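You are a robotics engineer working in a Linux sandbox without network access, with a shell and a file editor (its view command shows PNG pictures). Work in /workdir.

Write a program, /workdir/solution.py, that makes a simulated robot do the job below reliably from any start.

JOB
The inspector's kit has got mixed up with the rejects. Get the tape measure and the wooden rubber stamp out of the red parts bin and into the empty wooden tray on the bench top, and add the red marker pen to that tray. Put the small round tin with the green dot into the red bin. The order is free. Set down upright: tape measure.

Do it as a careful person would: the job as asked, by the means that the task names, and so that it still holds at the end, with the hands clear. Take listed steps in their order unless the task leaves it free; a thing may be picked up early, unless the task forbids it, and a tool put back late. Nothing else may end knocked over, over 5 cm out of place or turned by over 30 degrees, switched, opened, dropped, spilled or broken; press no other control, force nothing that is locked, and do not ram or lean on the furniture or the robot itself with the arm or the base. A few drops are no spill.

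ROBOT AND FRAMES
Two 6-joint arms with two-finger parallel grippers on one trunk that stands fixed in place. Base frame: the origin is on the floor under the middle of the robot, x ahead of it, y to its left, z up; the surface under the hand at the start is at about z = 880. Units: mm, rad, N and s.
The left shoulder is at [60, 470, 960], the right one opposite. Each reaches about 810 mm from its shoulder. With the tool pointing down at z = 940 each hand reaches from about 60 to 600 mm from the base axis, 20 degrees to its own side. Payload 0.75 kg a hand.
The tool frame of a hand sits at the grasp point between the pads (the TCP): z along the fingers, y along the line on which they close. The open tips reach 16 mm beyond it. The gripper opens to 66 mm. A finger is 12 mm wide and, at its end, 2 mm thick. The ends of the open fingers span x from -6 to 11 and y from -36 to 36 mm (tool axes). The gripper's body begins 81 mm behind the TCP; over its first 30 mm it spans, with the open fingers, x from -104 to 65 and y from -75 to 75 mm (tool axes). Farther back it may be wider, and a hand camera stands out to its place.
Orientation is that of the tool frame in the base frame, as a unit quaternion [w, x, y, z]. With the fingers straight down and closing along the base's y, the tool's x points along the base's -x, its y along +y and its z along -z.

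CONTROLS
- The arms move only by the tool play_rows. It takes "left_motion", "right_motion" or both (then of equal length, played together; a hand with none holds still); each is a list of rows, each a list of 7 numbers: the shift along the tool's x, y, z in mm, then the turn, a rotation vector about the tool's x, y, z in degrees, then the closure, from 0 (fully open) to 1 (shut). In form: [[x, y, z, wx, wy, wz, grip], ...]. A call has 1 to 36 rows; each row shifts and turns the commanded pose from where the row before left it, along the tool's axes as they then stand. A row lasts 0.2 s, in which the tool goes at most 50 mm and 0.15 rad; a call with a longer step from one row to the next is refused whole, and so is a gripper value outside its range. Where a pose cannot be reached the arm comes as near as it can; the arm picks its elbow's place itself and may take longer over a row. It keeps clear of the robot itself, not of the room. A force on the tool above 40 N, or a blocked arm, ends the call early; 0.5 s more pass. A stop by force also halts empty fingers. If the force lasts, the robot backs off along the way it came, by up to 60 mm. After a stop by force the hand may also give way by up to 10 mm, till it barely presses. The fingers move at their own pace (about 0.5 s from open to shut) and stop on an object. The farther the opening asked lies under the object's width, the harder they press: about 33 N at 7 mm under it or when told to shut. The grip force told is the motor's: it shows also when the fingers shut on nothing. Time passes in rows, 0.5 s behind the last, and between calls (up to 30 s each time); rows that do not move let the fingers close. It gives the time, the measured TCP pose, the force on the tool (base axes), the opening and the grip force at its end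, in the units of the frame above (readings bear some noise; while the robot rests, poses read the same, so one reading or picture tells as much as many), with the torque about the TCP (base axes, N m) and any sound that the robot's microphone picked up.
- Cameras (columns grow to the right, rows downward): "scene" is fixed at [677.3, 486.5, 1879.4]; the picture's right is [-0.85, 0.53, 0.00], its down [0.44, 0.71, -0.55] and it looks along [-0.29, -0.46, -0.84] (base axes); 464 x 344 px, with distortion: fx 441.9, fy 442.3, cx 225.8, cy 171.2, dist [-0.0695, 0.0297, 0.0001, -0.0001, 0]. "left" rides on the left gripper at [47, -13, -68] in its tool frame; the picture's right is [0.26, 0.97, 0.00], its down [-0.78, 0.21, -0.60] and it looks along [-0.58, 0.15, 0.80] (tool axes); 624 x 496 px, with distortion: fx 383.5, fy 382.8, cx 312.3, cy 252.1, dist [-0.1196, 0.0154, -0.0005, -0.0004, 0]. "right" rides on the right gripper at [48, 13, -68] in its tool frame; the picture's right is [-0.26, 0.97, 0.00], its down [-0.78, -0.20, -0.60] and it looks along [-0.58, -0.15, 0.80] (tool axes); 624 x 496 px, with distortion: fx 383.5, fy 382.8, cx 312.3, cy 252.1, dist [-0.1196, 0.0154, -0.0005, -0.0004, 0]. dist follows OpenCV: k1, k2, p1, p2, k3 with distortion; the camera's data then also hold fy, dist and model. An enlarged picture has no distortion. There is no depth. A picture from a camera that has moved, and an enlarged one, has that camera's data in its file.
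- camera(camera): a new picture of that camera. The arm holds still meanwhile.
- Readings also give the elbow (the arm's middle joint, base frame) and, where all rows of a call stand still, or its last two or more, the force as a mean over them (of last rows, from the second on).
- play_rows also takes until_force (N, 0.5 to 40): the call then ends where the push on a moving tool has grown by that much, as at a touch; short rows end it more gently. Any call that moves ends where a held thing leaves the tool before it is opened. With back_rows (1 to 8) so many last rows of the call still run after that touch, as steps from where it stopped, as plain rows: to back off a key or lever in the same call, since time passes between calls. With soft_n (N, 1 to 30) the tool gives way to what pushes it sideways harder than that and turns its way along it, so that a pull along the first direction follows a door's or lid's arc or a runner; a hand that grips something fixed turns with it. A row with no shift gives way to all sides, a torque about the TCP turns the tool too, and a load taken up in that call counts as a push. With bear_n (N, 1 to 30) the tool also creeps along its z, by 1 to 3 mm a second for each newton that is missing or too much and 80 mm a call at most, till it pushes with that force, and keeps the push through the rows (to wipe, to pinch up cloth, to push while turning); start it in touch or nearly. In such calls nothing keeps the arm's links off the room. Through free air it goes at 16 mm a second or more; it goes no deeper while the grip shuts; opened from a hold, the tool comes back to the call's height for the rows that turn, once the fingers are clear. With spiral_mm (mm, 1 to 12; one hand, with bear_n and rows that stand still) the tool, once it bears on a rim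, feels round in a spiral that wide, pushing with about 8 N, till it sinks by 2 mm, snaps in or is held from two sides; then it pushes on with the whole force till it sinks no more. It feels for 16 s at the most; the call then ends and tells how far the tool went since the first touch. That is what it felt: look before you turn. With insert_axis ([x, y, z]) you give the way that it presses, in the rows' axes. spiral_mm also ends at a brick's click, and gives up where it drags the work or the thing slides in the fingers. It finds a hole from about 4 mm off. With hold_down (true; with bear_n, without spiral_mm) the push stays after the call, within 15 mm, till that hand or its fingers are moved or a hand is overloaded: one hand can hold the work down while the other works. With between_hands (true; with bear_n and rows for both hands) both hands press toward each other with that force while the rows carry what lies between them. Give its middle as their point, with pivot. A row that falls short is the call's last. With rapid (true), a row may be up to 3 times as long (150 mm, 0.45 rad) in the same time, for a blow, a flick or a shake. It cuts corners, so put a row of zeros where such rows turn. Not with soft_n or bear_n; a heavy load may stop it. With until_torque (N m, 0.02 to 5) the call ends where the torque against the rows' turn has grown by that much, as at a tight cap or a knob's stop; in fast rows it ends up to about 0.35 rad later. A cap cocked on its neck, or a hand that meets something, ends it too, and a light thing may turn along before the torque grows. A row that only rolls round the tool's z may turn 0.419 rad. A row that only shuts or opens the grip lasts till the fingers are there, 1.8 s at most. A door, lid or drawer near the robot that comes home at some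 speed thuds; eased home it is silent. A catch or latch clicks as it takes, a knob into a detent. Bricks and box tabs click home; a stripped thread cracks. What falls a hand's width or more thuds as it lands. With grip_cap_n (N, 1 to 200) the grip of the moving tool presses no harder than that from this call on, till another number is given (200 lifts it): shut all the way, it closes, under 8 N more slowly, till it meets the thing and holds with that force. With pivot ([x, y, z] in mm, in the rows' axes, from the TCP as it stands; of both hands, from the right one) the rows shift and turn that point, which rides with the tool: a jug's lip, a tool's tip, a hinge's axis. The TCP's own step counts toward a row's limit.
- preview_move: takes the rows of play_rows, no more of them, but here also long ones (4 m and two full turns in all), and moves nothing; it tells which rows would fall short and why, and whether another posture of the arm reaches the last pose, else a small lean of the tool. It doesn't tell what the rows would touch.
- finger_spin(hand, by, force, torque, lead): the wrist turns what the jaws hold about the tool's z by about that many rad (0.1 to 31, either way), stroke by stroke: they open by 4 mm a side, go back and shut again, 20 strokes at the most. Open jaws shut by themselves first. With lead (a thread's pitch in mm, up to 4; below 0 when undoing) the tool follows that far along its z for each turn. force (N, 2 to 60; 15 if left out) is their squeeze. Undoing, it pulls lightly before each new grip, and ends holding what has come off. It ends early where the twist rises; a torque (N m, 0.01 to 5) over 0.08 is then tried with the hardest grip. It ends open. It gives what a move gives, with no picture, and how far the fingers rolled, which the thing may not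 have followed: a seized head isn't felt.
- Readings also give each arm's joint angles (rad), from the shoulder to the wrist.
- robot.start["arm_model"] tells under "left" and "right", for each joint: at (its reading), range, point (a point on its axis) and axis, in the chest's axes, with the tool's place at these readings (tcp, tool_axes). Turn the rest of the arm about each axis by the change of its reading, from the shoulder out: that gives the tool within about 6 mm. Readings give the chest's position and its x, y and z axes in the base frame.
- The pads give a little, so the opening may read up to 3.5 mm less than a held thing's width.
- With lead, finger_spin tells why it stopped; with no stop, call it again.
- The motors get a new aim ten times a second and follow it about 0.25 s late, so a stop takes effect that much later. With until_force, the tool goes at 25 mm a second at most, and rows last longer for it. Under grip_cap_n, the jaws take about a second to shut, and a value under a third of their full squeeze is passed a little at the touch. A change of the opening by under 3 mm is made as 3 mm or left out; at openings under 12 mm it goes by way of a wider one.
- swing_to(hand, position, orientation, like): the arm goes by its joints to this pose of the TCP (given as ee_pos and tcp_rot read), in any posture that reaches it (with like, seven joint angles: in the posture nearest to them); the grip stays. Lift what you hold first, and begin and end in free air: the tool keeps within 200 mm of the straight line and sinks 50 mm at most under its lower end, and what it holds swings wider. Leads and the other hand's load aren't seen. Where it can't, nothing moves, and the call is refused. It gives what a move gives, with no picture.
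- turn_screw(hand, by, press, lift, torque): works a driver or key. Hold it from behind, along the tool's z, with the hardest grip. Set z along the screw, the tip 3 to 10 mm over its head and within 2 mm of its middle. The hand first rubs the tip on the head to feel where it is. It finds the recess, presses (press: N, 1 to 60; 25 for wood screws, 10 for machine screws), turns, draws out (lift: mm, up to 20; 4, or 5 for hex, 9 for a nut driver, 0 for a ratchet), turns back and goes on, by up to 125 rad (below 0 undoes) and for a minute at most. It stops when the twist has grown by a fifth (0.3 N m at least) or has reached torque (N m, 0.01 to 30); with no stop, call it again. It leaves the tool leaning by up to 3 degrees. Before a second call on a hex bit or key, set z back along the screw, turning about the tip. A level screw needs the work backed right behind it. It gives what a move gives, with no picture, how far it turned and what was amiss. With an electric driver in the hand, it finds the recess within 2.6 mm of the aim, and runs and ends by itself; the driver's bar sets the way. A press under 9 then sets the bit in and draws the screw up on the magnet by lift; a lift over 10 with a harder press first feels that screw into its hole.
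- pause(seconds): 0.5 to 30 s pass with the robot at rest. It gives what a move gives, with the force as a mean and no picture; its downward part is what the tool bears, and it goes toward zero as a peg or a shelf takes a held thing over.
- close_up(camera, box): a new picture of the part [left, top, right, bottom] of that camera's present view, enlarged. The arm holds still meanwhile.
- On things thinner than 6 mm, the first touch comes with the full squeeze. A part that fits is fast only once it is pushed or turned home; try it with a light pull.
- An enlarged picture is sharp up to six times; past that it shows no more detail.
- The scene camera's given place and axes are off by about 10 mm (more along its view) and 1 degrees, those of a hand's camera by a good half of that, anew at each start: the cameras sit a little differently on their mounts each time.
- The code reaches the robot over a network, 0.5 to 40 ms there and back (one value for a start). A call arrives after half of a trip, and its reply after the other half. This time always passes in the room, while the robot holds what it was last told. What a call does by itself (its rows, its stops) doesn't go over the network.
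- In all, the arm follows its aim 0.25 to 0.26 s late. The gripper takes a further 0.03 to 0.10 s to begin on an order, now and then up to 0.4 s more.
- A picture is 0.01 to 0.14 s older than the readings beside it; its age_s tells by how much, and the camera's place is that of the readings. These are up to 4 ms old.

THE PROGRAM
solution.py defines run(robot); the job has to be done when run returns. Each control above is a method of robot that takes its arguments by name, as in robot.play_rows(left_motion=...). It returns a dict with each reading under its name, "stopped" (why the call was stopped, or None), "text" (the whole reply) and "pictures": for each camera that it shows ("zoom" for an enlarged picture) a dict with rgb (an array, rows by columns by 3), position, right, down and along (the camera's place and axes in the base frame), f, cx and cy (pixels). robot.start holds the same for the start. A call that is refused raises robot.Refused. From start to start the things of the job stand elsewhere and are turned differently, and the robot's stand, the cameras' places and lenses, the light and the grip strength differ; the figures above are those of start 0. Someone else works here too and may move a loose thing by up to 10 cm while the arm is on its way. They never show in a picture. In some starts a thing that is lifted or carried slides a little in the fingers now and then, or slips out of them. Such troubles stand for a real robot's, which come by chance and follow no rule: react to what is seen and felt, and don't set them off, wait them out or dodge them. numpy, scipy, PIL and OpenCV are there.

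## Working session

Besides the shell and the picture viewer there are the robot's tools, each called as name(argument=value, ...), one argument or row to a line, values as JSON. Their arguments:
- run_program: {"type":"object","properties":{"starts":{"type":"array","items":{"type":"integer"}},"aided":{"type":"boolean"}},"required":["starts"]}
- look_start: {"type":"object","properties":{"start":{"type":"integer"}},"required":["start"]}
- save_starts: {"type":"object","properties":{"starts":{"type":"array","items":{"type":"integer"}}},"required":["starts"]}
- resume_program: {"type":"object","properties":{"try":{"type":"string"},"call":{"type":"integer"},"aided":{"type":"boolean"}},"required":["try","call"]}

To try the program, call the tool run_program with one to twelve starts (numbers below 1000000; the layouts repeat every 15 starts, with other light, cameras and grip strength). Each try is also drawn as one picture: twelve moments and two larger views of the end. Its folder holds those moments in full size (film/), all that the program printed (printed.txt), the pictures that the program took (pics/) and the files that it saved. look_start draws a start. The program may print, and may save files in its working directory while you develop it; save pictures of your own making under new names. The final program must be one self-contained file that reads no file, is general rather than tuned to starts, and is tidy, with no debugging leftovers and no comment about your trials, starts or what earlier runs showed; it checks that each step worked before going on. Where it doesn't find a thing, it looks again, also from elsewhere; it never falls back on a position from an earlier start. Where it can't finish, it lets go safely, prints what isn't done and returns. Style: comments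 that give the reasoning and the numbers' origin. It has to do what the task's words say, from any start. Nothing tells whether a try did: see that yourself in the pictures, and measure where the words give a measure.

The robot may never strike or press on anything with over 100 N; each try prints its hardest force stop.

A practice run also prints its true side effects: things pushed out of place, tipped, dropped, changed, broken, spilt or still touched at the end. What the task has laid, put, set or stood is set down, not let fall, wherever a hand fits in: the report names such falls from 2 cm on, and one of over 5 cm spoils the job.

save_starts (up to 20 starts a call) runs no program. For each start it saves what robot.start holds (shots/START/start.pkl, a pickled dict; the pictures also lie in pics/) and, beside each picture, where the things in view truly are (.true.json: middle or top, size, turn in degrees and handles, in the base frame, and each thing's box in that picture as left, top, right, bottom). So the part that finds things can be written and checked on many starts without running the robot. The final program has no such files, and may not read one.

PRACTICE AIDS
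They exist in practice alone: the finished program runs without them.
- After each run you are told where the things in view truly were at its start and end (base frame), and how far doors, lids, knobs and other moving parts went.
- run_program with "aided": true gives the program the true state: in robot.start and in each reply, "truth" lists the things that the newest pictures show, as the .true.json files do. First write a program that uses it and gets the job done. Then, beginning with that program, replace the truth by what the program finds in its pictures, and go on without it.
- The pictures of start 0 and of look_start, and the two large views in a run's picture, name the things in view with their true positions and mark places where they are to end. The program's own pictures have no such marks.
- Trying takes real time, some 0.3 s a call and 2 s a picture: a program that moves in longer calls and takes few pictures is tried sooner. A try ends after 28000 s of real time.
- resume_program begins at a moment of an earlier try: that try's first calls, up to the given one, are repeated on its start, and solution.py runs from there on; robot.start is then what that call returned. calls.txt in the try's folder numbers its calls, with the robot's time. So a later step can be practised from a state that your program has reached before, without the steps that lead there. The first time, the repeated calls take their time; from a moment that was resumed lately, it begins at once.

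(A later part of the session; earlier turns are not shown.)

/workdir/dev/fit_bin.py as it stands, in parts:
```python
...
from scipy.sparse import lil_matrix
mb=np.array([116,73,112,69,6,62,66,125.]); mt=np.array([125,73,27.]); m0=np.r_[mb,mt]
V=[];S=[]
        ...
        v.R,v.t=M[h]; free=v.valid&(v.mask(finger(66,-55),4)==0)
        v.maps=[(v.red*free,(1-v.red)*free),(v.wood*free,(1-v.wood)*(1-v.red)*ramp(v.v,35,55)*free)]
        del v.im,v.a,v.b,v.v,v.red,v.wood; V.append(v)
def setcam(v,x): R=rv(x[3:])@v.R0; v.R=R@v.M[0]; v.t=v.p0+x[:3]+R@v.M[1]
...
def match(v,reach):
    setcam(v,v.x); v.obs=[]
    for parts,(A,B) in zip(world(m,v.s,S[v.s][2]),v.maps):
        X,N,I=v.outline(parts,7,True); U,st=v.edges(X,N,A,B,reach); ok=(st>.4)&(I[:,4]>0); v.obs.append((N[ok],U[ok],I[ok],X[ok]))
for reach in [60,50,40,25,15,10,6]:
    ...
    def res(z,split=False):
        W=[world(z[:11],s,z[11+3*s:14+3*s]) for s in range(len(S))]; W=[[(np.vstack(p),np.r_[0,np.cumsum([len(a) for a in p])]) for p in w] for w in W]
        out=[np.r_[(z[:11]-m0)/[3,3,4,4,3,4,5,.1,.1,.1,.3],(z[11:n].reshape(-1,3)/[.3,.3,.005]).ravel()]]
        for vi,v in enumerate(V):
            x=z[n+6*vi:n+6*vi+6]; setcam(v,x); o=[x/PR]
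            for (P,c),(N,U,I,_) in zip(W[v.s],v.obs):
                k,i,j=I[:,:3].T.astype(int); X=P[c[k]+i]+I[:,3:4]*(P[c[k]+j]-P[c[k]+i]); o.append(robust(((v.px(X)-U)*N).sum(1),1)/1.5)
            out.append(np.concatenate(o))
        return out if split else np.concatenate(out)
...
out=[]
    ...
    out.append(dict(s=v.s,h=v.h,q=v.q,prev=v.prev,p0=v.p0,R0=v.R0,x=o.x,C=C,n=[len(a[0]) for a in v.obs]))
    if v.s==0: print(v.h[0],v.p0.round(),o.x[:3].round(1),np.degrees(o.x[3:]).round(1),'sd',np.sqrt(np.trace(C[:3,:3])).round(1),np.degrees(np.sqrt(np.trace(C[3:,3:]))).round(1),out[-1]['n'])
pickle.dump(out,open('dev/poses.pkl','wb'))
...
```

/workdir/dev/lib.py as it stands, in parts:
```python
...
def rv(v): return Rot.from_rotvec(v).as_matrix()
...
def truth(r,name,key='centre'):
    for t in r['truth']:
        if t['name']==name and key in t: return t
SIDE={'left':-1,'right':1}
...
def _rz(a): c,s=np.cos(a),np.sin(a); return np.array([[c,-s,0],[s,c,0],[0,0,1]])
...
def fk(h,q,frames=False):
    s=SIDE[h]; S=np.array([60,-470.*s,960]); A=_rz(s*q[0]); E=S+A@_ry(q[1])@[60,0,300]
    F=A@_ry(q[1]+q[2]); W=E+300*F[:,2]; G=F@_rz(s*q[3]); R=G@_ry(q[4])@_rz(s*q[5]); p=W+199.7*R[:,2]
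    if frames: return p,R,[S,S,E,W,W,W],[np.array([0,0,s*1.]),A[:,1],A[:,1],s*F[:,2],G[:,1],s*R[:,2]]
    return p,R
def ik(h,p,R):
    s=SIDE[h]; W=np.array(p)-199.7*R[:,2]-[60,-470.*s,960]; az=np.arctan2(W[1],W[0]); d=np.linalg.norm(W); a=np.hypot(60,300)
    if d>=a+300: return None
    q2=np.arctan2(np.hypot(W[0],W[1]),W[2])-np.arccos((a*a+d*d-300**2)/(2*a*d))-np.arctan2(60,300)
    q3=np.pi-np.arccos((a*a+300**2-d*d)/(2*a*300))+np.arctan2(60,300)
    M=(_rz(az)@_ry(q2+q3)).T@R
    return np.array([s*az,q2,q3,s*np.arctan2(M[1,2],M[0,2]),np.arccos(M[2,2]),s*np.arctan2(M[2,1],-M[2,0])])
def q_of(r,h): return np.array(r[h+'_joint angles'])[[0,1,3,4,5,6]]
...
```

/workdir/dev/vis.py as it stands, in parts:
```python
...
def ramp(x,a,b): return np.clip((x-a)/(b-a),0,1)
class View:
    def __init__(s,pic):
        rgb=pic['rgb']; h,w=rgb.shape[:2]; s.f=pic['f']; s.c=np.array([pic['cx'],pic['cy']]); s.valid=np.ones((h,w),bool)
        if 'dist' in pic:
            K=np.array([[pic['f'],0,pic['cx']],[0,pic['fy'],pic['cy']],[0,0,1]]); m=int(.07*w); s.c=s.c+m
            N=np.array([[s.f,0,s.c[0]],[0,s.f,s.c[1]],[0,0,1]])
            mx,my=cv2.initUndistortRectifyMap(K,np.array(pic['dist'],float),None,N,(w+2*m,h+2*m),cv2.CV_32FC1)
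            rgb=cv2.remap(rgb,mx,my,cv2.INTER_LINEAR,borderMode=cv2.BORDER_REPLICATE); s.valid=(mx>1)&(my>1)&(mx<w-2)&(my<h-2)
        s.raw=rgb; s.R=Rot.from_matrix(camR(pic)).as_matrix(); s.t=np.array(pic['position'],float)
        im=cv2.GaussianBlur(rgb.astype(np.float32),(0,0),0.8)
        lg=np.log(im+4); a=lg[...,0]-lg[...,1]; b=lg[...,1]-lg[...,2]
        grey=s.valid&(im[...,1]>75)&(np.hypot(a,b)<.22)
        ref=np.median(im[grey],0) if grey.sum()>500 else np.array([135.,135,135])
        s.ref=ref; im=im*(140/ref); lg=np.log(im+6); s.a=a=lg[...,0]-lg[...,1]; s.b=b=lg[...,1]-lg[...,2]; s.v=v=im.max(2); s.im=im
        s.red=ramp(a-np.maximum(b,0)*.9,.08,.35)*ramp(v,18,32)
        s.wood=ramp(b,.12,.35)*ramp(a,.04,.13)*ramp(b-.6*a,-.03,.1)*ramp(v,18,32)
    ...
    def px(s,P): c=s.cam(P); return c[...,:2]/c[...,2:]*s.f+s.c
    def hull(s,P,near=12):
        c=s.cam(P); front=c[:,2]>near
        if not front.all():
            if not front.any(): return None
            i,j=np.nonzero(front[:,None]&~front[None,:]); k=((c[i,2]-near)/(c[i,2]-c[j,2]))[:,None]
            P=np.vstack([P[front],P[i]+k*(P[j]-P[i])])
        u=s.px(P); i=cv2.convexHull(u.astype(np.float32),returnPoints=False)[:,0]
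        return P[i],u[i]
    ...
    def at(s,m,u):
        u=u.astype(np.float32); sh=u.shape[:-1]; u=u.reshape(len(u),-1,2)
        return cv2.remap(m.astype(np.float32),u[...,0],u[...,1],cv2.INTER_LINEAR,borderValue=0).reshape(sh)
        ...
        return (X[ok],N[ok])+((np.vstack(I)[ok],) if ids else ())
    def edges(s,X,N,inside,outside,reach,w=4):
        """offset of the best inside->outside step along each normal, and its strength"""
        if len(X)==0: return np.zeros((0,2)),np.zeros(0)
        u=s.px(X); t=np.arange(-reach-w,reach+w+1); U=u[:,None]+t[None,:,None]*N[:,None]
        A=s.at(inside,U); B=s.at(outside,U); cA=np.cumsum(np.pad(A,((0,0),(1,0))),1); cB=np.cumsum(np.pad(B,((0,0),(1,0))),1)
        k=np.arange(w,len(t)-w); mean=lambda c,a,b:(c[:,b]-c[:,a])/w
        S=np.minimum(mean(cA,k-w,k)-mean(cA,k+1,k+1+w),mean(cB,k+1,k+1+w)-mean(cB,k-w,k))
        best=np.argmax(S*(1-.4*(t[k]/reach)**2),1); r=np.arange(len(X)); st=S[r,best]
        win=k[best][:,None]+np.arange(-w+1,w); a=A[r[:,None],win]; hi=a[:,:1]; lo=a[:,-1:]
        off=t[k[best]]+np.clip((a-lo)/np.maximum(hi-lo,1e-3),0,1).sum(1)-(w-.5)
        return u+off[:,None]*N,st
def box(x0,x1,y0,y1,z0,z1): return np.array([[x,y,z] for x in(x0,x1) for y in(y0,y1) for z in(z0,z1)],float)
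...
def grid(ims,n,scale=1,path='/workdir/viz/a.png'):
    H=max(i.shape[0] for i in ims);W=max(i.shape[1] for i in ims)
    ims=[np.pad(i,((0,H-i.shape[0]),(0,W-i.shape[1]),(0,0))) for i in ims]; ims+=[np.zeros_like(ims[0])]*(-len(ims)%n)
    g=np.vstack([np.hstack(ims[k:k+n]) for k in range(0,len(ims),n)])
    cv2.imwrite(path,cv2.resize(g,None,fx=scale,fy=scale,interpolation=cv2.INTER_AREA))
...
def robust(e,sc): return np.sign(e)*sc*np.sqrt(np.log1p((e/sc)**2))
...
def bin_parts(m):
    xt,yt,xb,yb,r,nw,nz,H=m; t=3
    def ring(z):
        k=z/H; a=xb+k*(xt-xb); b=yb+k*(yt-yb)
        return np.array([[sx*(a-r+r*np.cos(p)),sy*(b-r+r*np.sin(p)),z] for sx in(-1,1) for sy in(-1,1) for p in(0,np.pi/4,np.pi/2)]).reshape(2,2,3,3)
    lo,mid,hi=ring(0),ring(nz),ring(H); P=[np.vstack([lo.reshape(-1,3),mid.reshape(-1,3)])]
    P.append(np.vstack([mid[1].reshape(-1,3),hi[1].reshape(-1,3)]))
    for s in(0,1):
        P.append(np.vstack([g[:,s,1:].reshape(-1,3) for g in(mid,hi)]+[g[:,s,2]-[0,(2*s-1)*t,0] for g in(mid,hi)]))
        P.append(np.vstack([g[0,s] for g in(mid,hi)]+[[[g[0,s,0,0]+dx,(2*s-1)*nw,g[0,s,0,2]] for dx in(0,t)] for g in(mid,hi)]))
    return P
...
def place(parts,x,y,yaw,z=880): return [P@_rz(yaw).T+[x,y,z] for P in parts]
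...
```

View /workdir/viz/a.png

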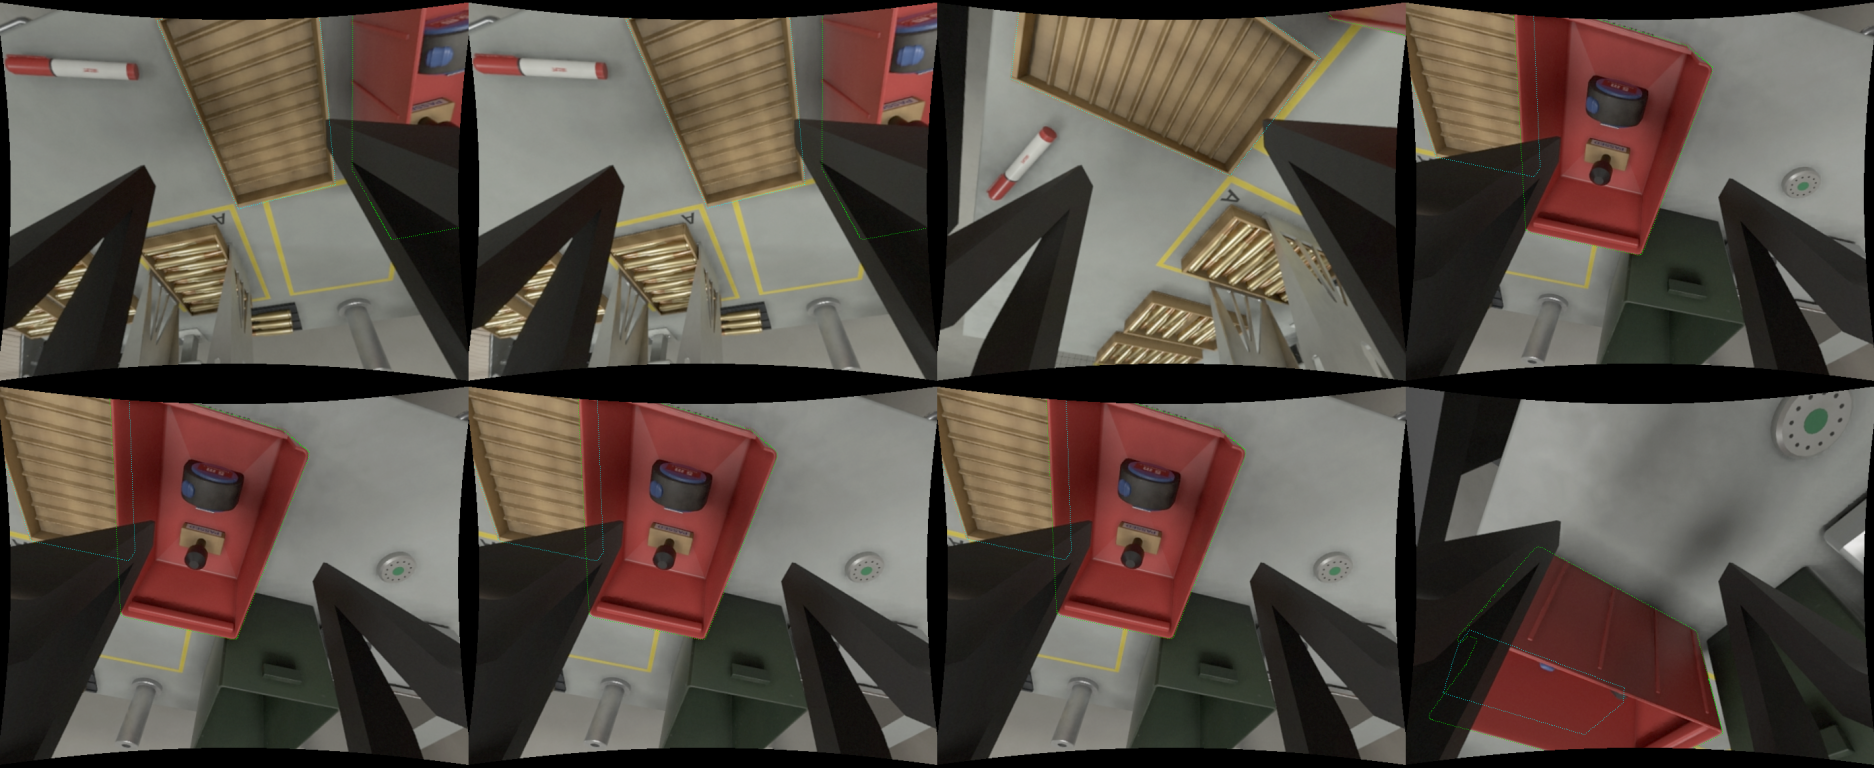

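```bash
cd /workdir; python3 - <<'EOF'
import re
s=open('dev/vis.py').read()
old=s[s.index("        win=k[best][:,None]"):s.index("        return u+off[:,None]*N,st")]
new='''        off=t[k[best]].astype(float); tt=np.arange(-3,3.1,.5)
        for _ in range(2):
            V=(u[:,None]+(off[:,None]+tt)[...,None]*N[:,None]).astype(np.float32)
            C=cv2.remap(s.im,V[...,0],V[...,1],cv2.INTER_LINEAR); d=C[:,:1]-C[:,-1:]
            a=np.clip(((C-C[:,-1:])*d).sum(2)/((d*d).sum(2)+1e-3),0,1); off=off+np.clip((a.sum(1)-6.5)*.5,-1.2,1.2)
'''
open('dev/vis.py','w').write(s.replace(old,new).replace("im=im*(140/ref)","im=(im*(140/ref)).astype(np.float32)"))
s=open('dev/fit_bin.py').read()
s=s.replace("del v.im,v.a","del v.a").replace("    if v.s==0: print","    if 0: print").replace("[3,3,4,4,3,4,5,.1,.1,.1,.3]","[3,3,4,4,3,4,5,.1,1,1,1]")
open('dev/fit_bin.py','w').write(s)
EOF
python3 dev/fit_bin.py | tail -1
cat > dev/fit_kin.py <<'EOF'
import sys; sys.path.insert(0,'/workdir/dev')
from vis import *
D=pickle.load(open('dev/poses.pkl','rb'))
def jac(h,q):
    p,R,pts,ax=fk(h,q,True); return np.array([np.r_[np.cross(a,p-c),a] for c,a in zip(pts,ax)]).T,p,R,pts,ax
def grav(h,q):
    J,p,R,pts,ax=jac(h,q); S,_,E,W=pts[:4]
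    M=[(1,.8,(S+E)/2),(2,.75,(E+W)/2),(4,.9,W+100*R[:,2])]
    return np.array([sum(np.cross(c-pts[j],[0,0,-9.81*m])@ax[j] for k,m,c in M if k>=j)/1000 for j in range(6)])
def blocks(d,name):
    J,p,R,pts,ax=jac(d['h'],d['q']); out=[];pr=[]
    if 'J' in name: out.append(J); pr+=[.05]*6
    if 'W' in name: out.append(np.eye(6)); pr+=[5]*3+[.05]*3
    if 'T' in name: out.append(np.kron(np.eye(2),R)); pr+=[5]*3+[.05]*3
    if 't' in name: out.append(np.kron(np.eye(2),R)); pr+=[1]*3+[.005]*3
    if 'P' in name: out.append(np.eye(6)[:,:3]); pr+=[5]*3
    if 'G' in name: out.append(J*grav(d['h'],d['q'])); pr+=[.01]*6
    return np.hstack(out),np.array(pr)
for name in ['W','Wt','J','Jt','JtP','JtG','JtGP','WtJ','WTJG']:
    E=[];sol=[]
    for s in range(3):
        for h in('left','right'):
            ds=[d for d in D if d['s']==s and d['h']==h and np.trace(d['C'][:3,:3])<2.5**2]
            A=[];b=[]
            for d in ds:
                B,pr=blocks(d,name); Wt=np.linalg.cholesky(np.linalg.inv(d['C']+np.diag([.3]*3+[.001]*3)**2)).T; A.append(Wt@B); b.append(Wt@d['x'])
            x=np.linalg.lstsq(np.vstack(A+[np.diag(1/pr)]),np.concatenate(b+[0*pr]),rcond=None)[0]; sol.append(x)
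            E+=[d['x']-blocks(d,name)[0]@x for d in ds]
    E=np.array(E); print(name,len(E),'rms mm',np.sqrt((E[:,:3]**2).mean(0)).round(2),'deg',np.degrees(np.sqrt((E[:,3:]**2).mean(0))).round(2))
    if name in('Jt','JtG'):
        for x in sol: print('    ',np.degrees(x[:6]).round(1),x[6:9].round(1),np.degrees(x[9:]).round(2))
EOF
python3 dev/fit_kin.py
```

```text
4 [118.   75.4 113.1  71.8   4.5  63.3  70.5 124.8 125.8  72.4  25.3] 0.19
W 74 rms mm [2.23 1.5  2.47] deg [0.63 0.66 0.41]
Wt 74 rms mm [2.21 1.49 2.43] deg [0.45 0.5  0.38]
J 74 rms mm [3.06 1.65 2.31] deg [0.41 0.66 0.27]
Jt 74 rms mm [2.67 1.34 2.2 ] deg [0.37 0.57 0.25]
     [-0.7  0.3 -0.4  1.7  0.8 -1.7] [-0.3  0.3 -0.4] [-0.13  0.05  0.02]
     [ 1.2 -0.7  0.6 -2.1 -1.5  2. ] [-0.6  1.   3.4] [ 0.03 -0.05  0.02]
     [-0.9 -0.   0.1  1.9  0.5 -3.9] [ 0.1  0.9 -1.7] [0.18 0.1  0.04]
     [-0.6  0.4 -0.6  0.6  1.6  0.3] [-0.6 -0.5 -0.6] [-0.05  0.11  0.  ]
     [-0.9  0.9 -0.8  1.1  2.5 -1.9] [-0.3  1.2 -2. ] [0.11 0.02 0.02]
     [-0.1 -1.6  1.8  1.9 -3.2 -2.8] [-0.6  1.6  5.6] [-0.09 -0.12 -0.03]
JtP 74 rms mm [2.15 1.2  1.97] deg [0.34 0.5  0.24]
JtG 74 rms mm [2.57 1.4  1.91] deg [0.39 0.55 0.24]
     [-0.7 -0.7 -0.6  1.7  0.8 -1.7] [-0.5 -0.  -0.2] [-0.21  0.09  0.02  0.    0.11  0.1   0.06 -0.41  0.  ]
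     [ 1.2 -0.8  3.7 -2.  -2.   2. ] [-0.5  1.1  2.2] [ 0.08 -0.13  0.02 -0.   -0.02 -0.68  0.06  0.2   0.  ]
     [-0.9 -0.5  0.6  1.8  0.4 -3.9] [ 0.1  0.7 -1.6] [ 0.15  0.14  0.04 -0.    0.06 -0.11  0.01  0.16  0.  ]
     [-0.6  1.7  3.8  0.6  1.4  0.3] [-0.6 -0.7 -1. ] [-0.06  0.06  0.    0.   -0.18 -1.15  0.38  0.82  0.  ]
     [-0.9  1.1 -1.7  1.1  2.5 -1.9] [-0.3  1.2 -1.7] [ 0.15  0.02  0.02  0.   -0.04  0.21 -0.53 -0.03  0.  ]
     [ 0.1 -3.   7.3  1.7 -4.3 -2.7] [-0.7  1.7  4.4] [-0.17  0.03 -0.03  0.    0.1  -1.15  0.34  1.9   0.  ]
JtGP 74 rms mm [2.15 1.27 1.83] deg [0.35 0.49 0.24]
WtJ 74 rms mm [1.97 1.14 1.84] deg [0.34 0.47 0.21]
WTJG 74 rms mm [1.98 1.16 1.73] deg [0.34 0.44 0.21]
```

```bash
cd /workdir; cat >> dev/fit_kin.py <<'EOF'
print()
name='JtP'
for s in range(3):
    for h in('left','right'):
        ds=[d for d in D if d['s']==s and d['h']==h and np.trace(d['C'][:3,:3])<2.5**2]; w=np.ones(len(ds))
        for it in range(6):
            A=[];b=[]
            for d,k in zip(ds,w):
                B,pr=blocks(d,name); Wt=np.linalg.cholesky(np.linalg.inv(d['C']+np.diag([.3]*3+[.001]*3)**2)).T; A.append(Wt@B); b.append(Wt@d['x'])
            x=np.linalg.lstsq(np.vstack([a*k for a,k in zip(A,w)]+[np.diag(1/pr)]),np.concatenate([c*k for c,k in zip(b,w)]+[0*pr]),rcond=None)[0]
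            chi=np.array([np.linalg.norm(a@x-c) for a,c in zip(A,b)]); w=1/np.sqrt(1+(chi/4)**2)
        print(s,h,np.degrees(x[:6]).round(1),x[6:9].round(1),x[12:].round(1),'chi',chi.round(0).astype(int))
        for d,c in zip(ds,chi):
            e=d['x']-blocks(d,name)[0]@x
            if c>5: print('      ',d['p0'].round(),e[:3].round(1),np.degrees(e[3:]).round(1),d['n'],np.degrees(d['q']).round())
EOF
python3 dev/fit_kin.py | tail -n +23
```

```text
0 left [-0.6  0.3 -0.3  1.6  0.7 -1.7] [-0.3  0.1  0.8] [0.  1.2 2.3] chi [ 1  1  1  1  1  0  6  3  1  3  2  3 20  6  4  3]
       [ 382.  218. 1092.] [-2.8 -0.3 -3.4] [-0.2 -1.2  0.4] [142, 12] [ 38.  11.  69.   0. 101. -32.]
       [ 350.  -79. 1063.] [ 1.8 -0.5 -5.6] [0.3 1.3 0.2] [75, 127] [ 61.  41.  31.   4.  80. 166.]
       [ 350.  -36. 1084.] [1.  2.1 0. ] [-0.6  0.1  0.2] [111, 77] [60. 30. 45.  0. 78. 60.]
0 right [ 0.4 -0.4 -0.1 -2.1 -1.2  1.3] [-0.1  0.3  0.7] [-6.1  3.6 -4. ] chi [6 7 3 5 9 4 7 7 5]
       [ 345. -110. 1061.] [-6.   0.3 -1. ] [-0.1 -1.1 -0.4] [22, 108] [52. 21. 62. -1. 98. 52.]
       [ 404. -170. 1076.] [-3.2 -2.  -4.1] [ 0.8 -0.3 -0.6] [132, 118] [ 41.  21.  58.  -1. 102. -49.]
       [ 405. -110. 1098.] [-3.2 -4.1  1.8] [ 1.  -0.8  0.7] [24, 90] [ 46.  41.  20.  -1. 120.  91.]
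       [ 388. -108. 1085.] [-0.8 -0.5  2.7] [ 0.  -0.3  0. ] [99, 122] [ 43.  11.  74.  11.  74. 133.]
       [ 347. -256. 1053.] [-8.   2.2 -6.3] [ 0.4 -2.  -1.1] [50, 108] [ 37.   0.  91.  -0.  90. -23.]
       [ 362. -162. 1047.] [ 2.1  0.2 -1.9] [0.  0.1 0.1] [70, 98] [46.  8. 83. -1. 80. 25.]
1 left [-0.7  0.1 -0.2  1.8  0.6 -3.7] [ 0.1  0.3 -0.9] [1.1 2.1 0.2] chi [ 1  2  1  2  1  1  3  4  3  1  2  1  3 10  9  4]
       [ 352.  -29. 1061.] [-3.1  0.8 -3.7] [-0.1 -0.8 -0.3] [72, 117] [ 58.  27.  56.   6.  70. 162.]
       [ 352.   15. 1087.] [-1.6  2.5 -0.6] [-0.7 -0.6  0.2] [126, 70] [57. 19. 63.  2. 71. 56.]
1 right [-0.8 -0.2 -0.1  0.7  1.9  0. ] [-0.8 -0.7 -0.4] [ 1.4  4.  -2.2] chi [8 3 3 5 3]
       [ 339.  -67. 1051.] [-6.5  1.8 -2.7] [-0.4 -1.3 -0.5] [28, 110] [ 56.  30.  49.  -1. 103.  55.]
       [ 380.  -66. 1083.] [ 0.1 -1.   2.4] [ 0.1 -0.2  0. ] [62, 128] [ 48.  17.  66.   9.  76. 138.]
2 left [-0.2  0.6 -0.4  1.1  2.4 -1.2] [-0.2  0.4  0.4] [5.6 3.4 2.8] chi [ 2  2  2  1  6  1  3  3  4  1  2  3  7  9 11  3  3]
       [ 330.  153. 1151.] [-2.3  0.3 -2.6] [ 0.1 -0.7 -0. ] [131, 0] [ 50.  12.  57.  -0. 106.  50.]
       [ 363.   20. 1088.] [-0.1 -1.5 -2.7] [ 0.9  0.2 -0.2] [128, 97] [ 53.  20.  61.   8.  74. 158.]
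       [ 350.  -25. 1061.] [-1.9  0.4 -3.1] [ 0.1 -0.6 -0.2] [86, 114] [ 58.  26.  58.   6.  70. 162.]
       [ 351.   15. 1087.] [ 0.9  4.1 -0.5] [-0.9 -0.1  0. ] [159, 82] [57. 19. 63.  2. 71. 57.]
2 right [-0.9 -0.1 -0.3  1.6 -3.2 -3.6] [-0.2  0.3  0.4] [-13.4   0.   -4.6] chi [3 3 2 4 3 2 6 9 9 7 3]
       [ 420. -140. 1075.] [-0.1  1.   2.4] [-0.4  0.   0. ] [182, 114] [ 43.  31.  43.   0. 107. -47.]
       [ 422.  -63. 1084.] [ 0.6 -0.5  3.4] [ 0.   0.3 -0.1] [93, 131] [ 43.  31.  42.  14.  92. 136.]
       [ 404.  -78. 1087.] [ 0.4 -0.9  3.7] [ 0.1  0.3 -0. ] [76, 129] [ 45.  19.  63.  11.  77. 135.]
       [ 363. -227. 1052.] [2.7 0.9 6.8] [-0.9  0.9  0.3] [72, 120] [ 39.   6.  84.   0.  91. -21.]
```

```bash
cd /workdir; cat >> dev/fit_bin.py <<'EOF'
ims=[]
for v in [v for v in V if v.s==0 and v.h=='right'][6:8]+[v for v in V if v.s==0 and v.h=='left'][13:14]:
    setcam(v,v.x); S_=2; im=cv2.resize((255*(v.raw[:,:,::-1]/255.)**0.7).astype(np.uint8),None,fx=S_,fy=S_,interpolation=cv2.INTER_CUBIC)
    for N,U,I,X in v.obs:
        for u,p in zip(U,v.px(X)):
            a=(u+.5)*S_-.5; b=a+(p-u)*S_*8
            cv2.line(im,tuple(a.round().astype(int)),tuple(b.round().astype(int)),(255,0,0),1); cv2.circle(im,tuple(a.round().astype(int)),1,(0,255,0),-1)
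    ims.append(im[:900,300:1400])
grid(ims[::2],2,.9)
EOF
python3 dev/fit_bin.py | tail -1
```

```text
4 [118.   75.4 113.1  71.8   4.5  63.3  70.5 124.8 125.8  72.4  25.3] 0.19
```

View /workdir/viz/a.png

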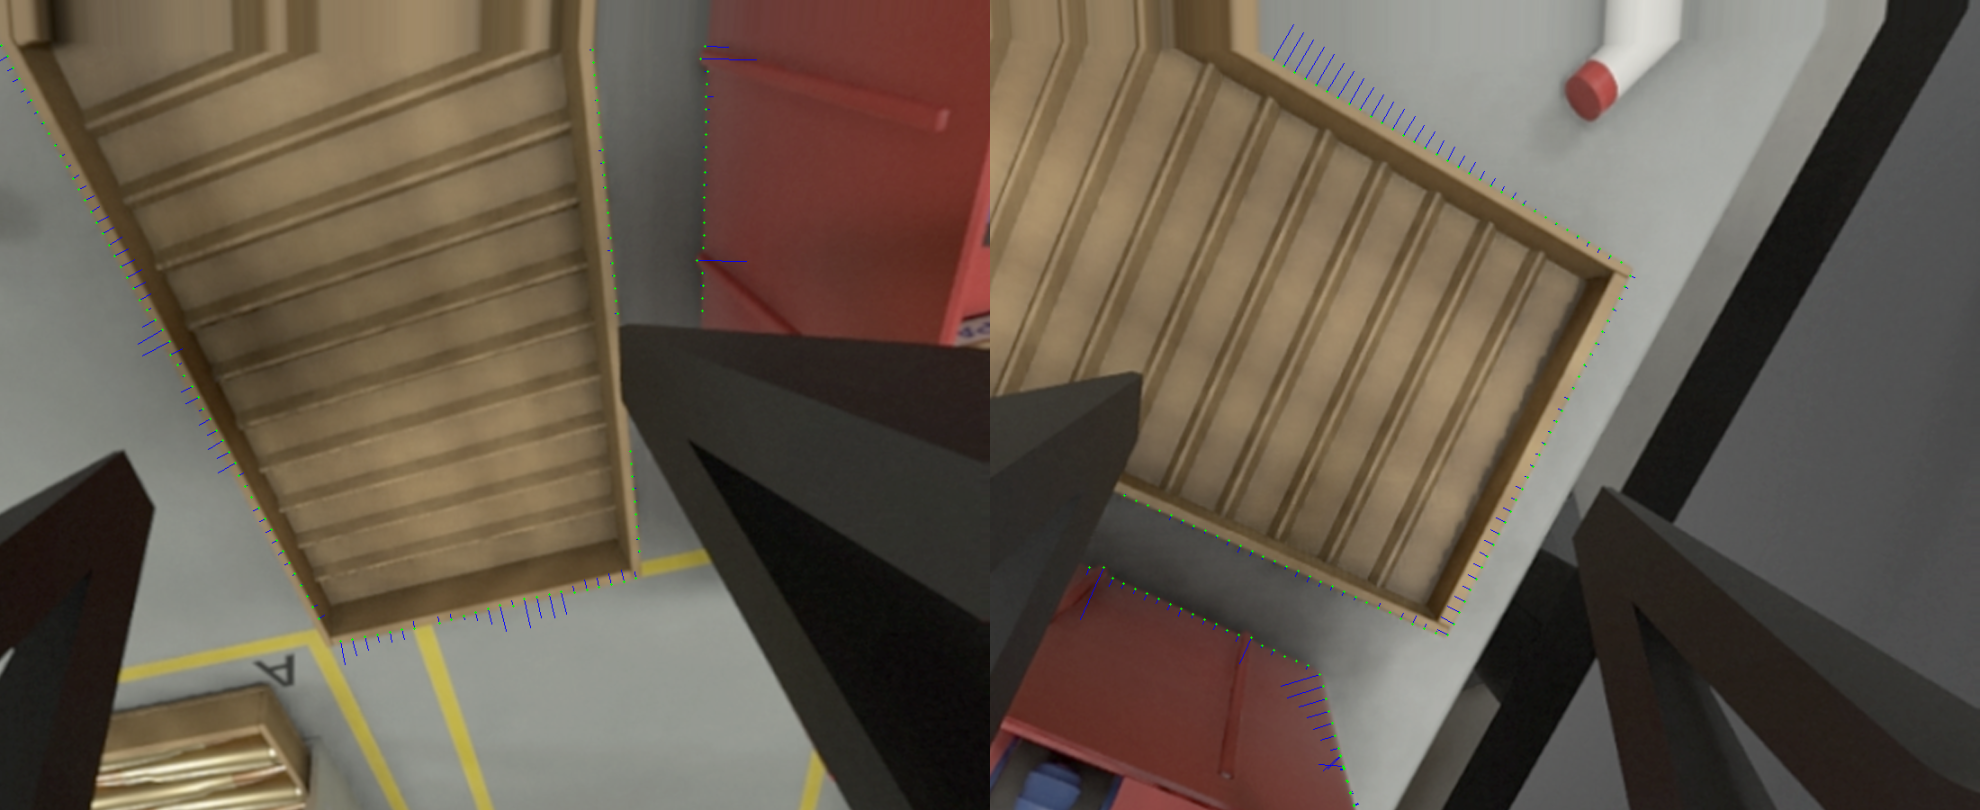

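```bash
cd /workdir; python3 - <<'EOF'
s=open('dev/vis.py').read()
s=s.replace("def edges(s,X,N,inside,outside,reach,w=4):","def edges(s,X,N,inside,outside,reach,w=4,level=None):")
old=s[s.index("            V=(u[:,None]+(off"):s.index("        return u+off[:,None]*N,st")]
new='''            C=s.at(s.im[...,1] if level is None else level,u[:,None]+(off[:,None]+tt)[...,None]*N[:,None]); g=np.abs(np.diff(C,axis=1))**2 if level is None else np.maximum(-np.diff(C,axis=1),0)**2
            off=off+np.clip(g@(tt[1:]-.25)/(g.sum(1)+1e-6),-1.5,1.5)
'''
s=s.replace(old,new)
s=s.replace("xt,yt,xb,yb,r,nw,nz,H=m; t=3","xt,yt,xb,yb,r,nw,nz,z0=m; t=3; H=125").replace("ring(0),ring(nz)","ring(z0),ring(nz)")
open('dev/vis.py','w').write(s)
s=open('dev/fit_bin.py').read()
s=s.replace("6,62,66,125.]","6,63,70,1.]").replace("[3,3,4,4,3,4,5,.1,1,1,1]","[3,3,4,4,3,4,5,3,1,1,1]")
s=s.replace("(1-v.red)*free)","(1-v.red)*free,v.im[...,0]-v.im[...,1])").replace("ramp(v.v,35,55)*free)","ramp(v.v,35,55)*free,v.im[...,0]-v.im[...,2])").replace("del v.a","del v.im,v.a")
s=s.replace("for parts,(A,B) in","for parts,(A,B,C) in").replace("A,B,reach)","A,B,reach,level=C)")
s=s[:s.index("ims=[]")]
s+='''
pickle.dump((m,S,[dict(s=v.s,h=v.h,q=v.q,p0=v.p0,R0=v.R0,M=v.M,f=v.f,c=v.c,obs=v.obs,x=v.x) for v in V]),open('dev/obs.pkl','wb'))
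'''
open('dev/fit_bin.py','w').write(s)
EOF
python3 dev/fit_bin.py | tail -1
cat > dev/fit_kin2.py <<'EOF'
import sys; sys.path.insert(0,'/workdir/dev')
from vis import *
m,S,V=pickle.load(open('dev/obs.pkl','rb'))
def jac(h,q):
    p,R,pts,ax=fk(h,q,True); return np.array([np.r_[np.cross(a,p-c),a] for c,a in zip(pts,ax)]).T,p,R,pts,ax
def grav(h,q):
    J,p,R,pts,ax=jac(h,q); S,_,E,W=pts[:4]
    M=[(1,.8,(S+E)/2),(2,.75,(E+W)/2),(4,.9,W+100*R[:,2]-10*R[:,0])]
    return np.array([sum(np.cross(c-pts[j],[0,0,-9.81*m])@ax[j] for k,m,c in M if k>=j)/1000 for j in range(6)])
for v in V: v['J']=jac(v['h'],v['q'])[0]; v['g']=grav(v['h'],v['q'])
def run(name,s):
    Vs=[v for v in V if v['s']==s]; pr=[];sl={}
    def add(k,p): sl[k]=slice(len(pr),len(pr)+len(p)); pr.extend(p)
    for h in('left','right'):
        add(h+'J',[.012,.012,.012,.04,.04,.04]); add(h+'t',[.7]*3+[.005]*3)
        add(h+'P',[3 if 'P' in name else 1e-3]*3); add(h+'G',[.004 if 'G' in name else 1e-7]*6); add(h+'B',[.01 if 'B' in name else 1e-7]*3)
    add('tray',[.5,.5,.007]); add('bin',[.5,.5,.003]); pr=np.array(pr)
    def err(v,z):
        h=v['h']; dq=z[sl[h+'J']]+z[sl[h+'G']]*v['g']; p0,R0=fk(h,v['q']); p1,R1=fk(h,v['q']+dq)
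        b=z[sl[h+'B']]; R=rv(b)@R1@R0.T@v['R0']@rv(z[sl[h+'t']][3:]); return v['p0']+p1-p0+z[sl[h+'P']]+R@z[sl[h+'t']][:3]+np.cross(b,p0-[60,-470*SIDE[h],912]),R
    def res(z,split=False):
        out=[z/pr]
        for v in Vs:
            p,R=err(v,z); Rc=R@v['M'][0]; t=p+R@v['M'][1]; o=[]
            for (N,U,I,X),k,c in zip(v['obs'],('bin','tray'),(S[s][0],S[s][1][:2])):
                d=z[sl[k]]; c=np.r_[c,0]; X=(X-c)@_rz(d[2]).T+c+[d[0],d[1],0]; C=(X-t)@Rc; e=((C[:,:2]/C[:,2:]*v['f']+v['c']-U)*N).sum(1); o.append(e if split else robust(e,2)/3)
            out.append(np.concatenate(o))
        return out[1:] if split else np.concatenate(out)
    z=least_squares(res,np.zeros(len(pr)),x_scale=pr,max_nfev=30).x; E=res(z,True)
    print(name,s,'px',np.median(np.abs(np.concatenate(E))).round(2),'worst view',max(np.median(np.abs(e)) for e in E).round(2))
    if name in('J','JPG'):
        for h in('left','right'): print('    ',np.degrees(z[sl[h+'J']]).round(1),z[sl[h+'t']][:3].round(1),z[sl[h+'P']].round(1),np.degrees(z[sl[h+'G']]).round(2))
for name in('J','JP','JG','JPG','JPB'):
    for s in range(3): run(name,s)
EOF
python3 dev/fit_kin2.py
```

```text
4 [117.7  75.3 112.9  72.3   5.2  63.1  70.8   3.3 124.4  72.6  27.5] 0.1Traceback (most recent call last):
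  File "/workdir/dev/fit_kin2.py", line 34, in <module>
    for s in range(3): run(name,s)
                       ~~~^^^^^^^^
  File "/workdir/dev/fit_kin2.py", line 29, in run
    z=least_squares(res,np.zeros(len(pr)),x_scale=pr,max_nfev=30).x; E=res(z,True)
      ~~~~~~~~~~~~~^^^^^^^^^^^^^^^^^^^^^^^^^^^^^^^^^^^^^^^^^^^^^^
    return func(*args, **kwargs)
    vector_fun = VectorFunction(
        fun_wrapped,
    ...<6 lines>...
        workers=workers
    )
    self._update_fun()
    ~~~~~~~~~~~~~~~~^^
    self.f = self.fun_wrapped(xp_copy(self.x))
             ~~~~~~~~~~~~~~~~^^^^^^^^^^^^^^^^^
    return np.atleast_1d(self.fun(x))
                         ~~~~~~~~^^^
    return self.f(x, *self.args, **self.kwargs)
           ~~~~~~^^^^^^^^^^^^^^^^^^^^^^^^^^^^^^
  File "/workdir/dev/fit_kin2.py", line 26, in res
    d=z[sl[k]]; c=np.r_[c,0]; X=(X-c)@_rz(d[2]).T+c+[d[0],d[1],0]; C=(X-t)@Rc; e=((C[:,:2]/C[:,2:]*v['f']+v['c']-U)*N).sum(1); o.append(e if split else robust(e,2)/3)
                                      ^^^
NameError: name '_rz' is not defined
```

```bash
cd /workdir; sed -i 's/^from vis import \*/from vis import *\nfrom lib import _rz/' dev/fit_kin2.py; time python3 dev/fit_kin2.py
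```

```text
J 0 px 0.36 worst view 0.85
     [-0.8  0.3 -0.4  1.6  0.9 -1.6] [-0.9  0.  -0.3] [ 0. -0.  0.] [-0.  0.  0.  0. -0.  0.]
     [ 1.  -0.2  0.3 -1.8 -1.6  1.5] [-0.9  0.1  0.4] [-0. -0. -0.] [-0.  0. -0.  0. -0. -0.]
J 1 px 0.37 worst view 0.86
     [-0.9  0.3 -0.4  1.8  1.  -3.6] [-0.7  0.2 -0.5] [0. 0. 0.] [-0.  0.  0.  0. -0.  0.]
     [-0.7  0.1 -0.2  0.9  1.3 -0.1] [-1.  -0.3  0.8] [0. 0. 0.] [ 0. -0. -0. -0. -0.  0.]
J 2 px 0.54 worst view 1.18
     [-1.1  0.6 -0.6  1.2  2.7 -1.2] [-0.8  0.3 -0.3] [ 0. -0.  0.] [-0.  0.  0. -0.  0. -0.]
     [-0.1 -0.4  0.5  2.  -2.8 -3.6] [-0.4 -0.6  1.1] [-0. -0. -0.] [-0.  0. -0.  0. -0. -0.]
JP 0 px 0.3 worst view 0.72
JP 1 px 0.36 worst view 0.78
JP 2 px 0.38 worst view 0.63
JG 0 px 0.32 worst view 0.8
JG 1 px 0.36 worst view 0.9
JG 2 px 0.46 worst view 0.88
JPG 0 px 0.28 worst view 0.8
     [-0.6  0.4 -0.5  1.7  0.8 -1.6] [-0.8  0.2  0.9] [0.4 1.  4.2] [ 0.    0.03  0.04  0.29 -0.32  0.  ]
     [ 0.7  0.2  0.5 -1.9 -1.8  1.4] [-0.7  0.1  0. ] [-4.2 -0.1  0.4] [-0.   -0.01 -0.07 -0.06  0.   -0.  ]
JPG 1 px 0.31 worst view 0.7
     [-0.7  0.2 -0.4  1.9  0.9 -3.6] [-0.7  0.1  0.9] [2.  1.7 3.2] [ 0.    0.02  0.05  0.3  -0.12  0.  ]
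     [-0.5  0.3  0.6  1.   1.2  0.2] [-0.8 -0.2  0.2] [ 3.  -1.3  0.9] [-0.   -0.02 -0.13 -0.04 -0.22 -0.  ]
JPG 2 px 0.35 worst view 0.75
     [-0.5  0.5 -0.6  1.2  2.6 -1.1] [-0.8  0.2  1. ] [5.3 1.5 3.9] [ 0.    0.02  0.09  0.02 -0.19  0.  ]
     [-0.4 -0.5  0.8  1.9 -3.5 -3.3] [-0.7  0.3  0.2] [-7.9 -3.  -2. ] [-0.    0.02 -0.12  0.01 -0.07 -0.  ]
JPB 0 px 0.28 worst view 0.72
JPB 1 px 0.35 worst view 0.8
JPB 2 px 0.36 worst view 0.7
real	1m5.416s
user	1m28.162s
sys	0m0.244s
```

```bash
cd /workdir; cat > dev/a5.py <<'EOF'
import sys; sys.path.insert(0,'/workdir/dev')
from vis import *
import glob
W,H=300,220; im=np.full((3*H,6*W,3),255,np.uint8)
for si,f in enumerate(sorted(glob.glob('runs/007*/log.pkl'))):
    L=pickle.load(open(f,'rb')); prev={}
    for tag,r,x in L:
        if tag!='move': continue
        h,p,R=x; qc=ik(h,p,R); q=q_of(r,h)
        if h in prev:
            dq=qc-prev[h]; e=qc-q
            for j in range(6):
                cv2.circle(im,(int(j*W+W/2+np.tanh(dq[j]/.1)*140),int(si*H+H/2-e[j]*3000)),3,(255,0,0) if h=='left' else (0,0,255),-1)
        prev[h]=qc
    for j in range(6):
        cv2.rectangle(im,(j*W,si*H),(j*W+W,si*H+H),(0,0,0))
        for k in range(-3,4): cv2.line(im,(j*W,si*H+H//2+30*k),(j*W+W,si*H+H//2+30*k),(200,200,200) if k else (0,0,0))
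cv2.imwrite('viz/a.png',im)
EOF
python3 dev/a5.py
```

```text
(no output)
```

View /workdir/viz/a.png

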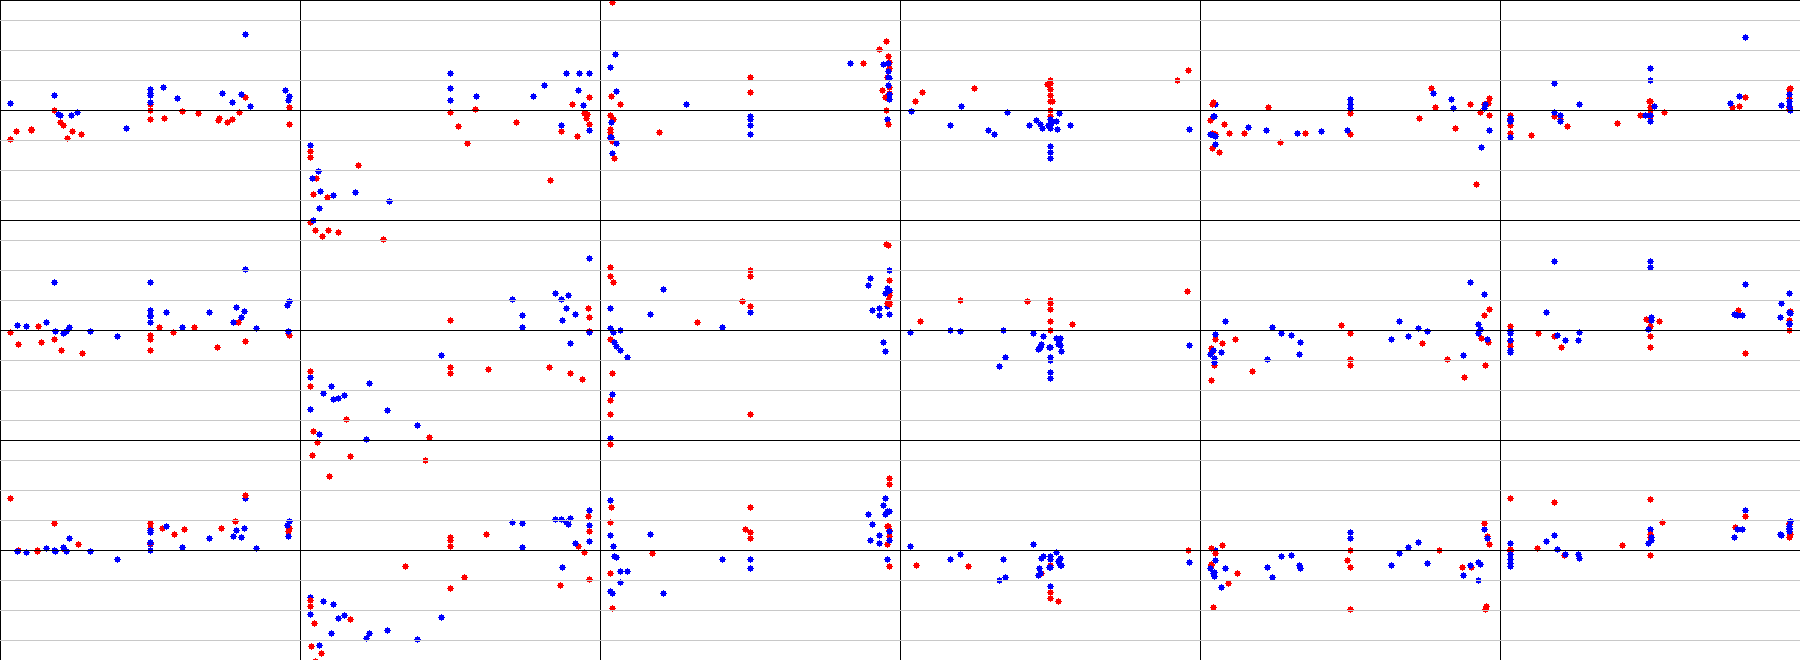

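```bash
cd /workdir; cat > dev/a6.py <<'EOF'
import sys; sys.path.insert(0,'/workdir/dev')
from vis import *
from lib import _rz
import glob
m,S,V=pickle.load(open('dev/obs.pkl','rb')); k=0; views=[]
for f in sorted(glob.glob('runs/007*/log.pkl')):
    L=pickle.load(open(f,'rb'))
    for tag,r,h in L:
        if tag!='pic': continue
        d=V[k]; k+=1; R=rv(d['x'][3:])@d['R0']; views.append((r,h,R@d['M'][0],d['p0']+d['x'][:3]+R@d['M'][1],L[0][1],d['s']))
def disc(r,n=24): a=np.arange(n)*2*np.pi/n; return r*np.c_[np.cos(a),np.sin(a)]
def lathe(prof): return np.vstack([np.c_[disc(r),np.full(24,z)] for r,z in prof])
def rod(prof): return lathe(prof)[:,[2,0,1]]+[0,0,9]
prof=np.vstack([disc(33.5)+[-2,33.5],[[31.5,0],[31.5,33],[-22,0]]])
shapes={'tape measure':[np.array([[x,y,z] for x,z in prof for y in(-14,14)])],
 'rubber stamp':[box(-31,31,-15,15,0,22),lathe([(6,22),(6,52)]),lathe([(13,52),(13,69),(5,78)])],
 'marker pen':[rod([(8.5,-67.5),(8.5,22)]),rod([(9,22),(9,67.5)])],'green-dot desiccant tin':[lathe([(26,0),(26,14)])]}
if __name__=='__main__':
  ims=[]
  for name,n in (('tape measure',6),('rubber stamp',6),('marker pen',3),('green-dot desiccant tin',3)):
    c=[]
    for r,h,R,t,st,s in views:
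        T=truth(st,name); P=np.array(T['centre']); C=(P-t)@R
        if C[2]>0 and abs(C[0]/C[2])<.55 and -.55<C[1]/C[2]<.35 and (h=='left')==(name!='marker pen') and (t[2]>1130 or name[0] in 'mg'): c.append((C[2],r,h,R,t,T,(t-P)/np.linalg.norm(t-P)))
    c.sort(key=lambda a:a[0]); sel=[]
    for a in c:
        if all(a[6]@b[6]<.985 for b in sel): sel.append(a)
    for z,r,h,R,t,T,_ in (sel*3)[:n]:
        v=View(r['pictures'][h]); v.R=R; v.t=t; u=v.px(np.array(T['centre'])); rad=(T['size'][0]/2+22)*v.f/z; Sc=150/rad
        M=np.array([[Sc,0,150-u[0]*Sc],[0,Sc,150-u[1]*Sc]]); im=cv2.warpAffine((255*(v.raw[:,:,::-1]/255.)**0.6).astype(np.uint8),M,(300,300),flags=cv2.INTER_CUBIC)
        for P in place(shapes[name],*T['centre'][:2],np.radians(T['yaw']),T['foot_top_z'][0]):
            cv2.polylines(im,[np.round(((v.hull(P)[1]-u)*Sc+150)*8).astype(np.int32)],True,(0,255,0),1,shift=3)
        ims.append(im)
  grid(ims,6)
EOF
python3 dev/a6.py
```

```text
(no output)
```

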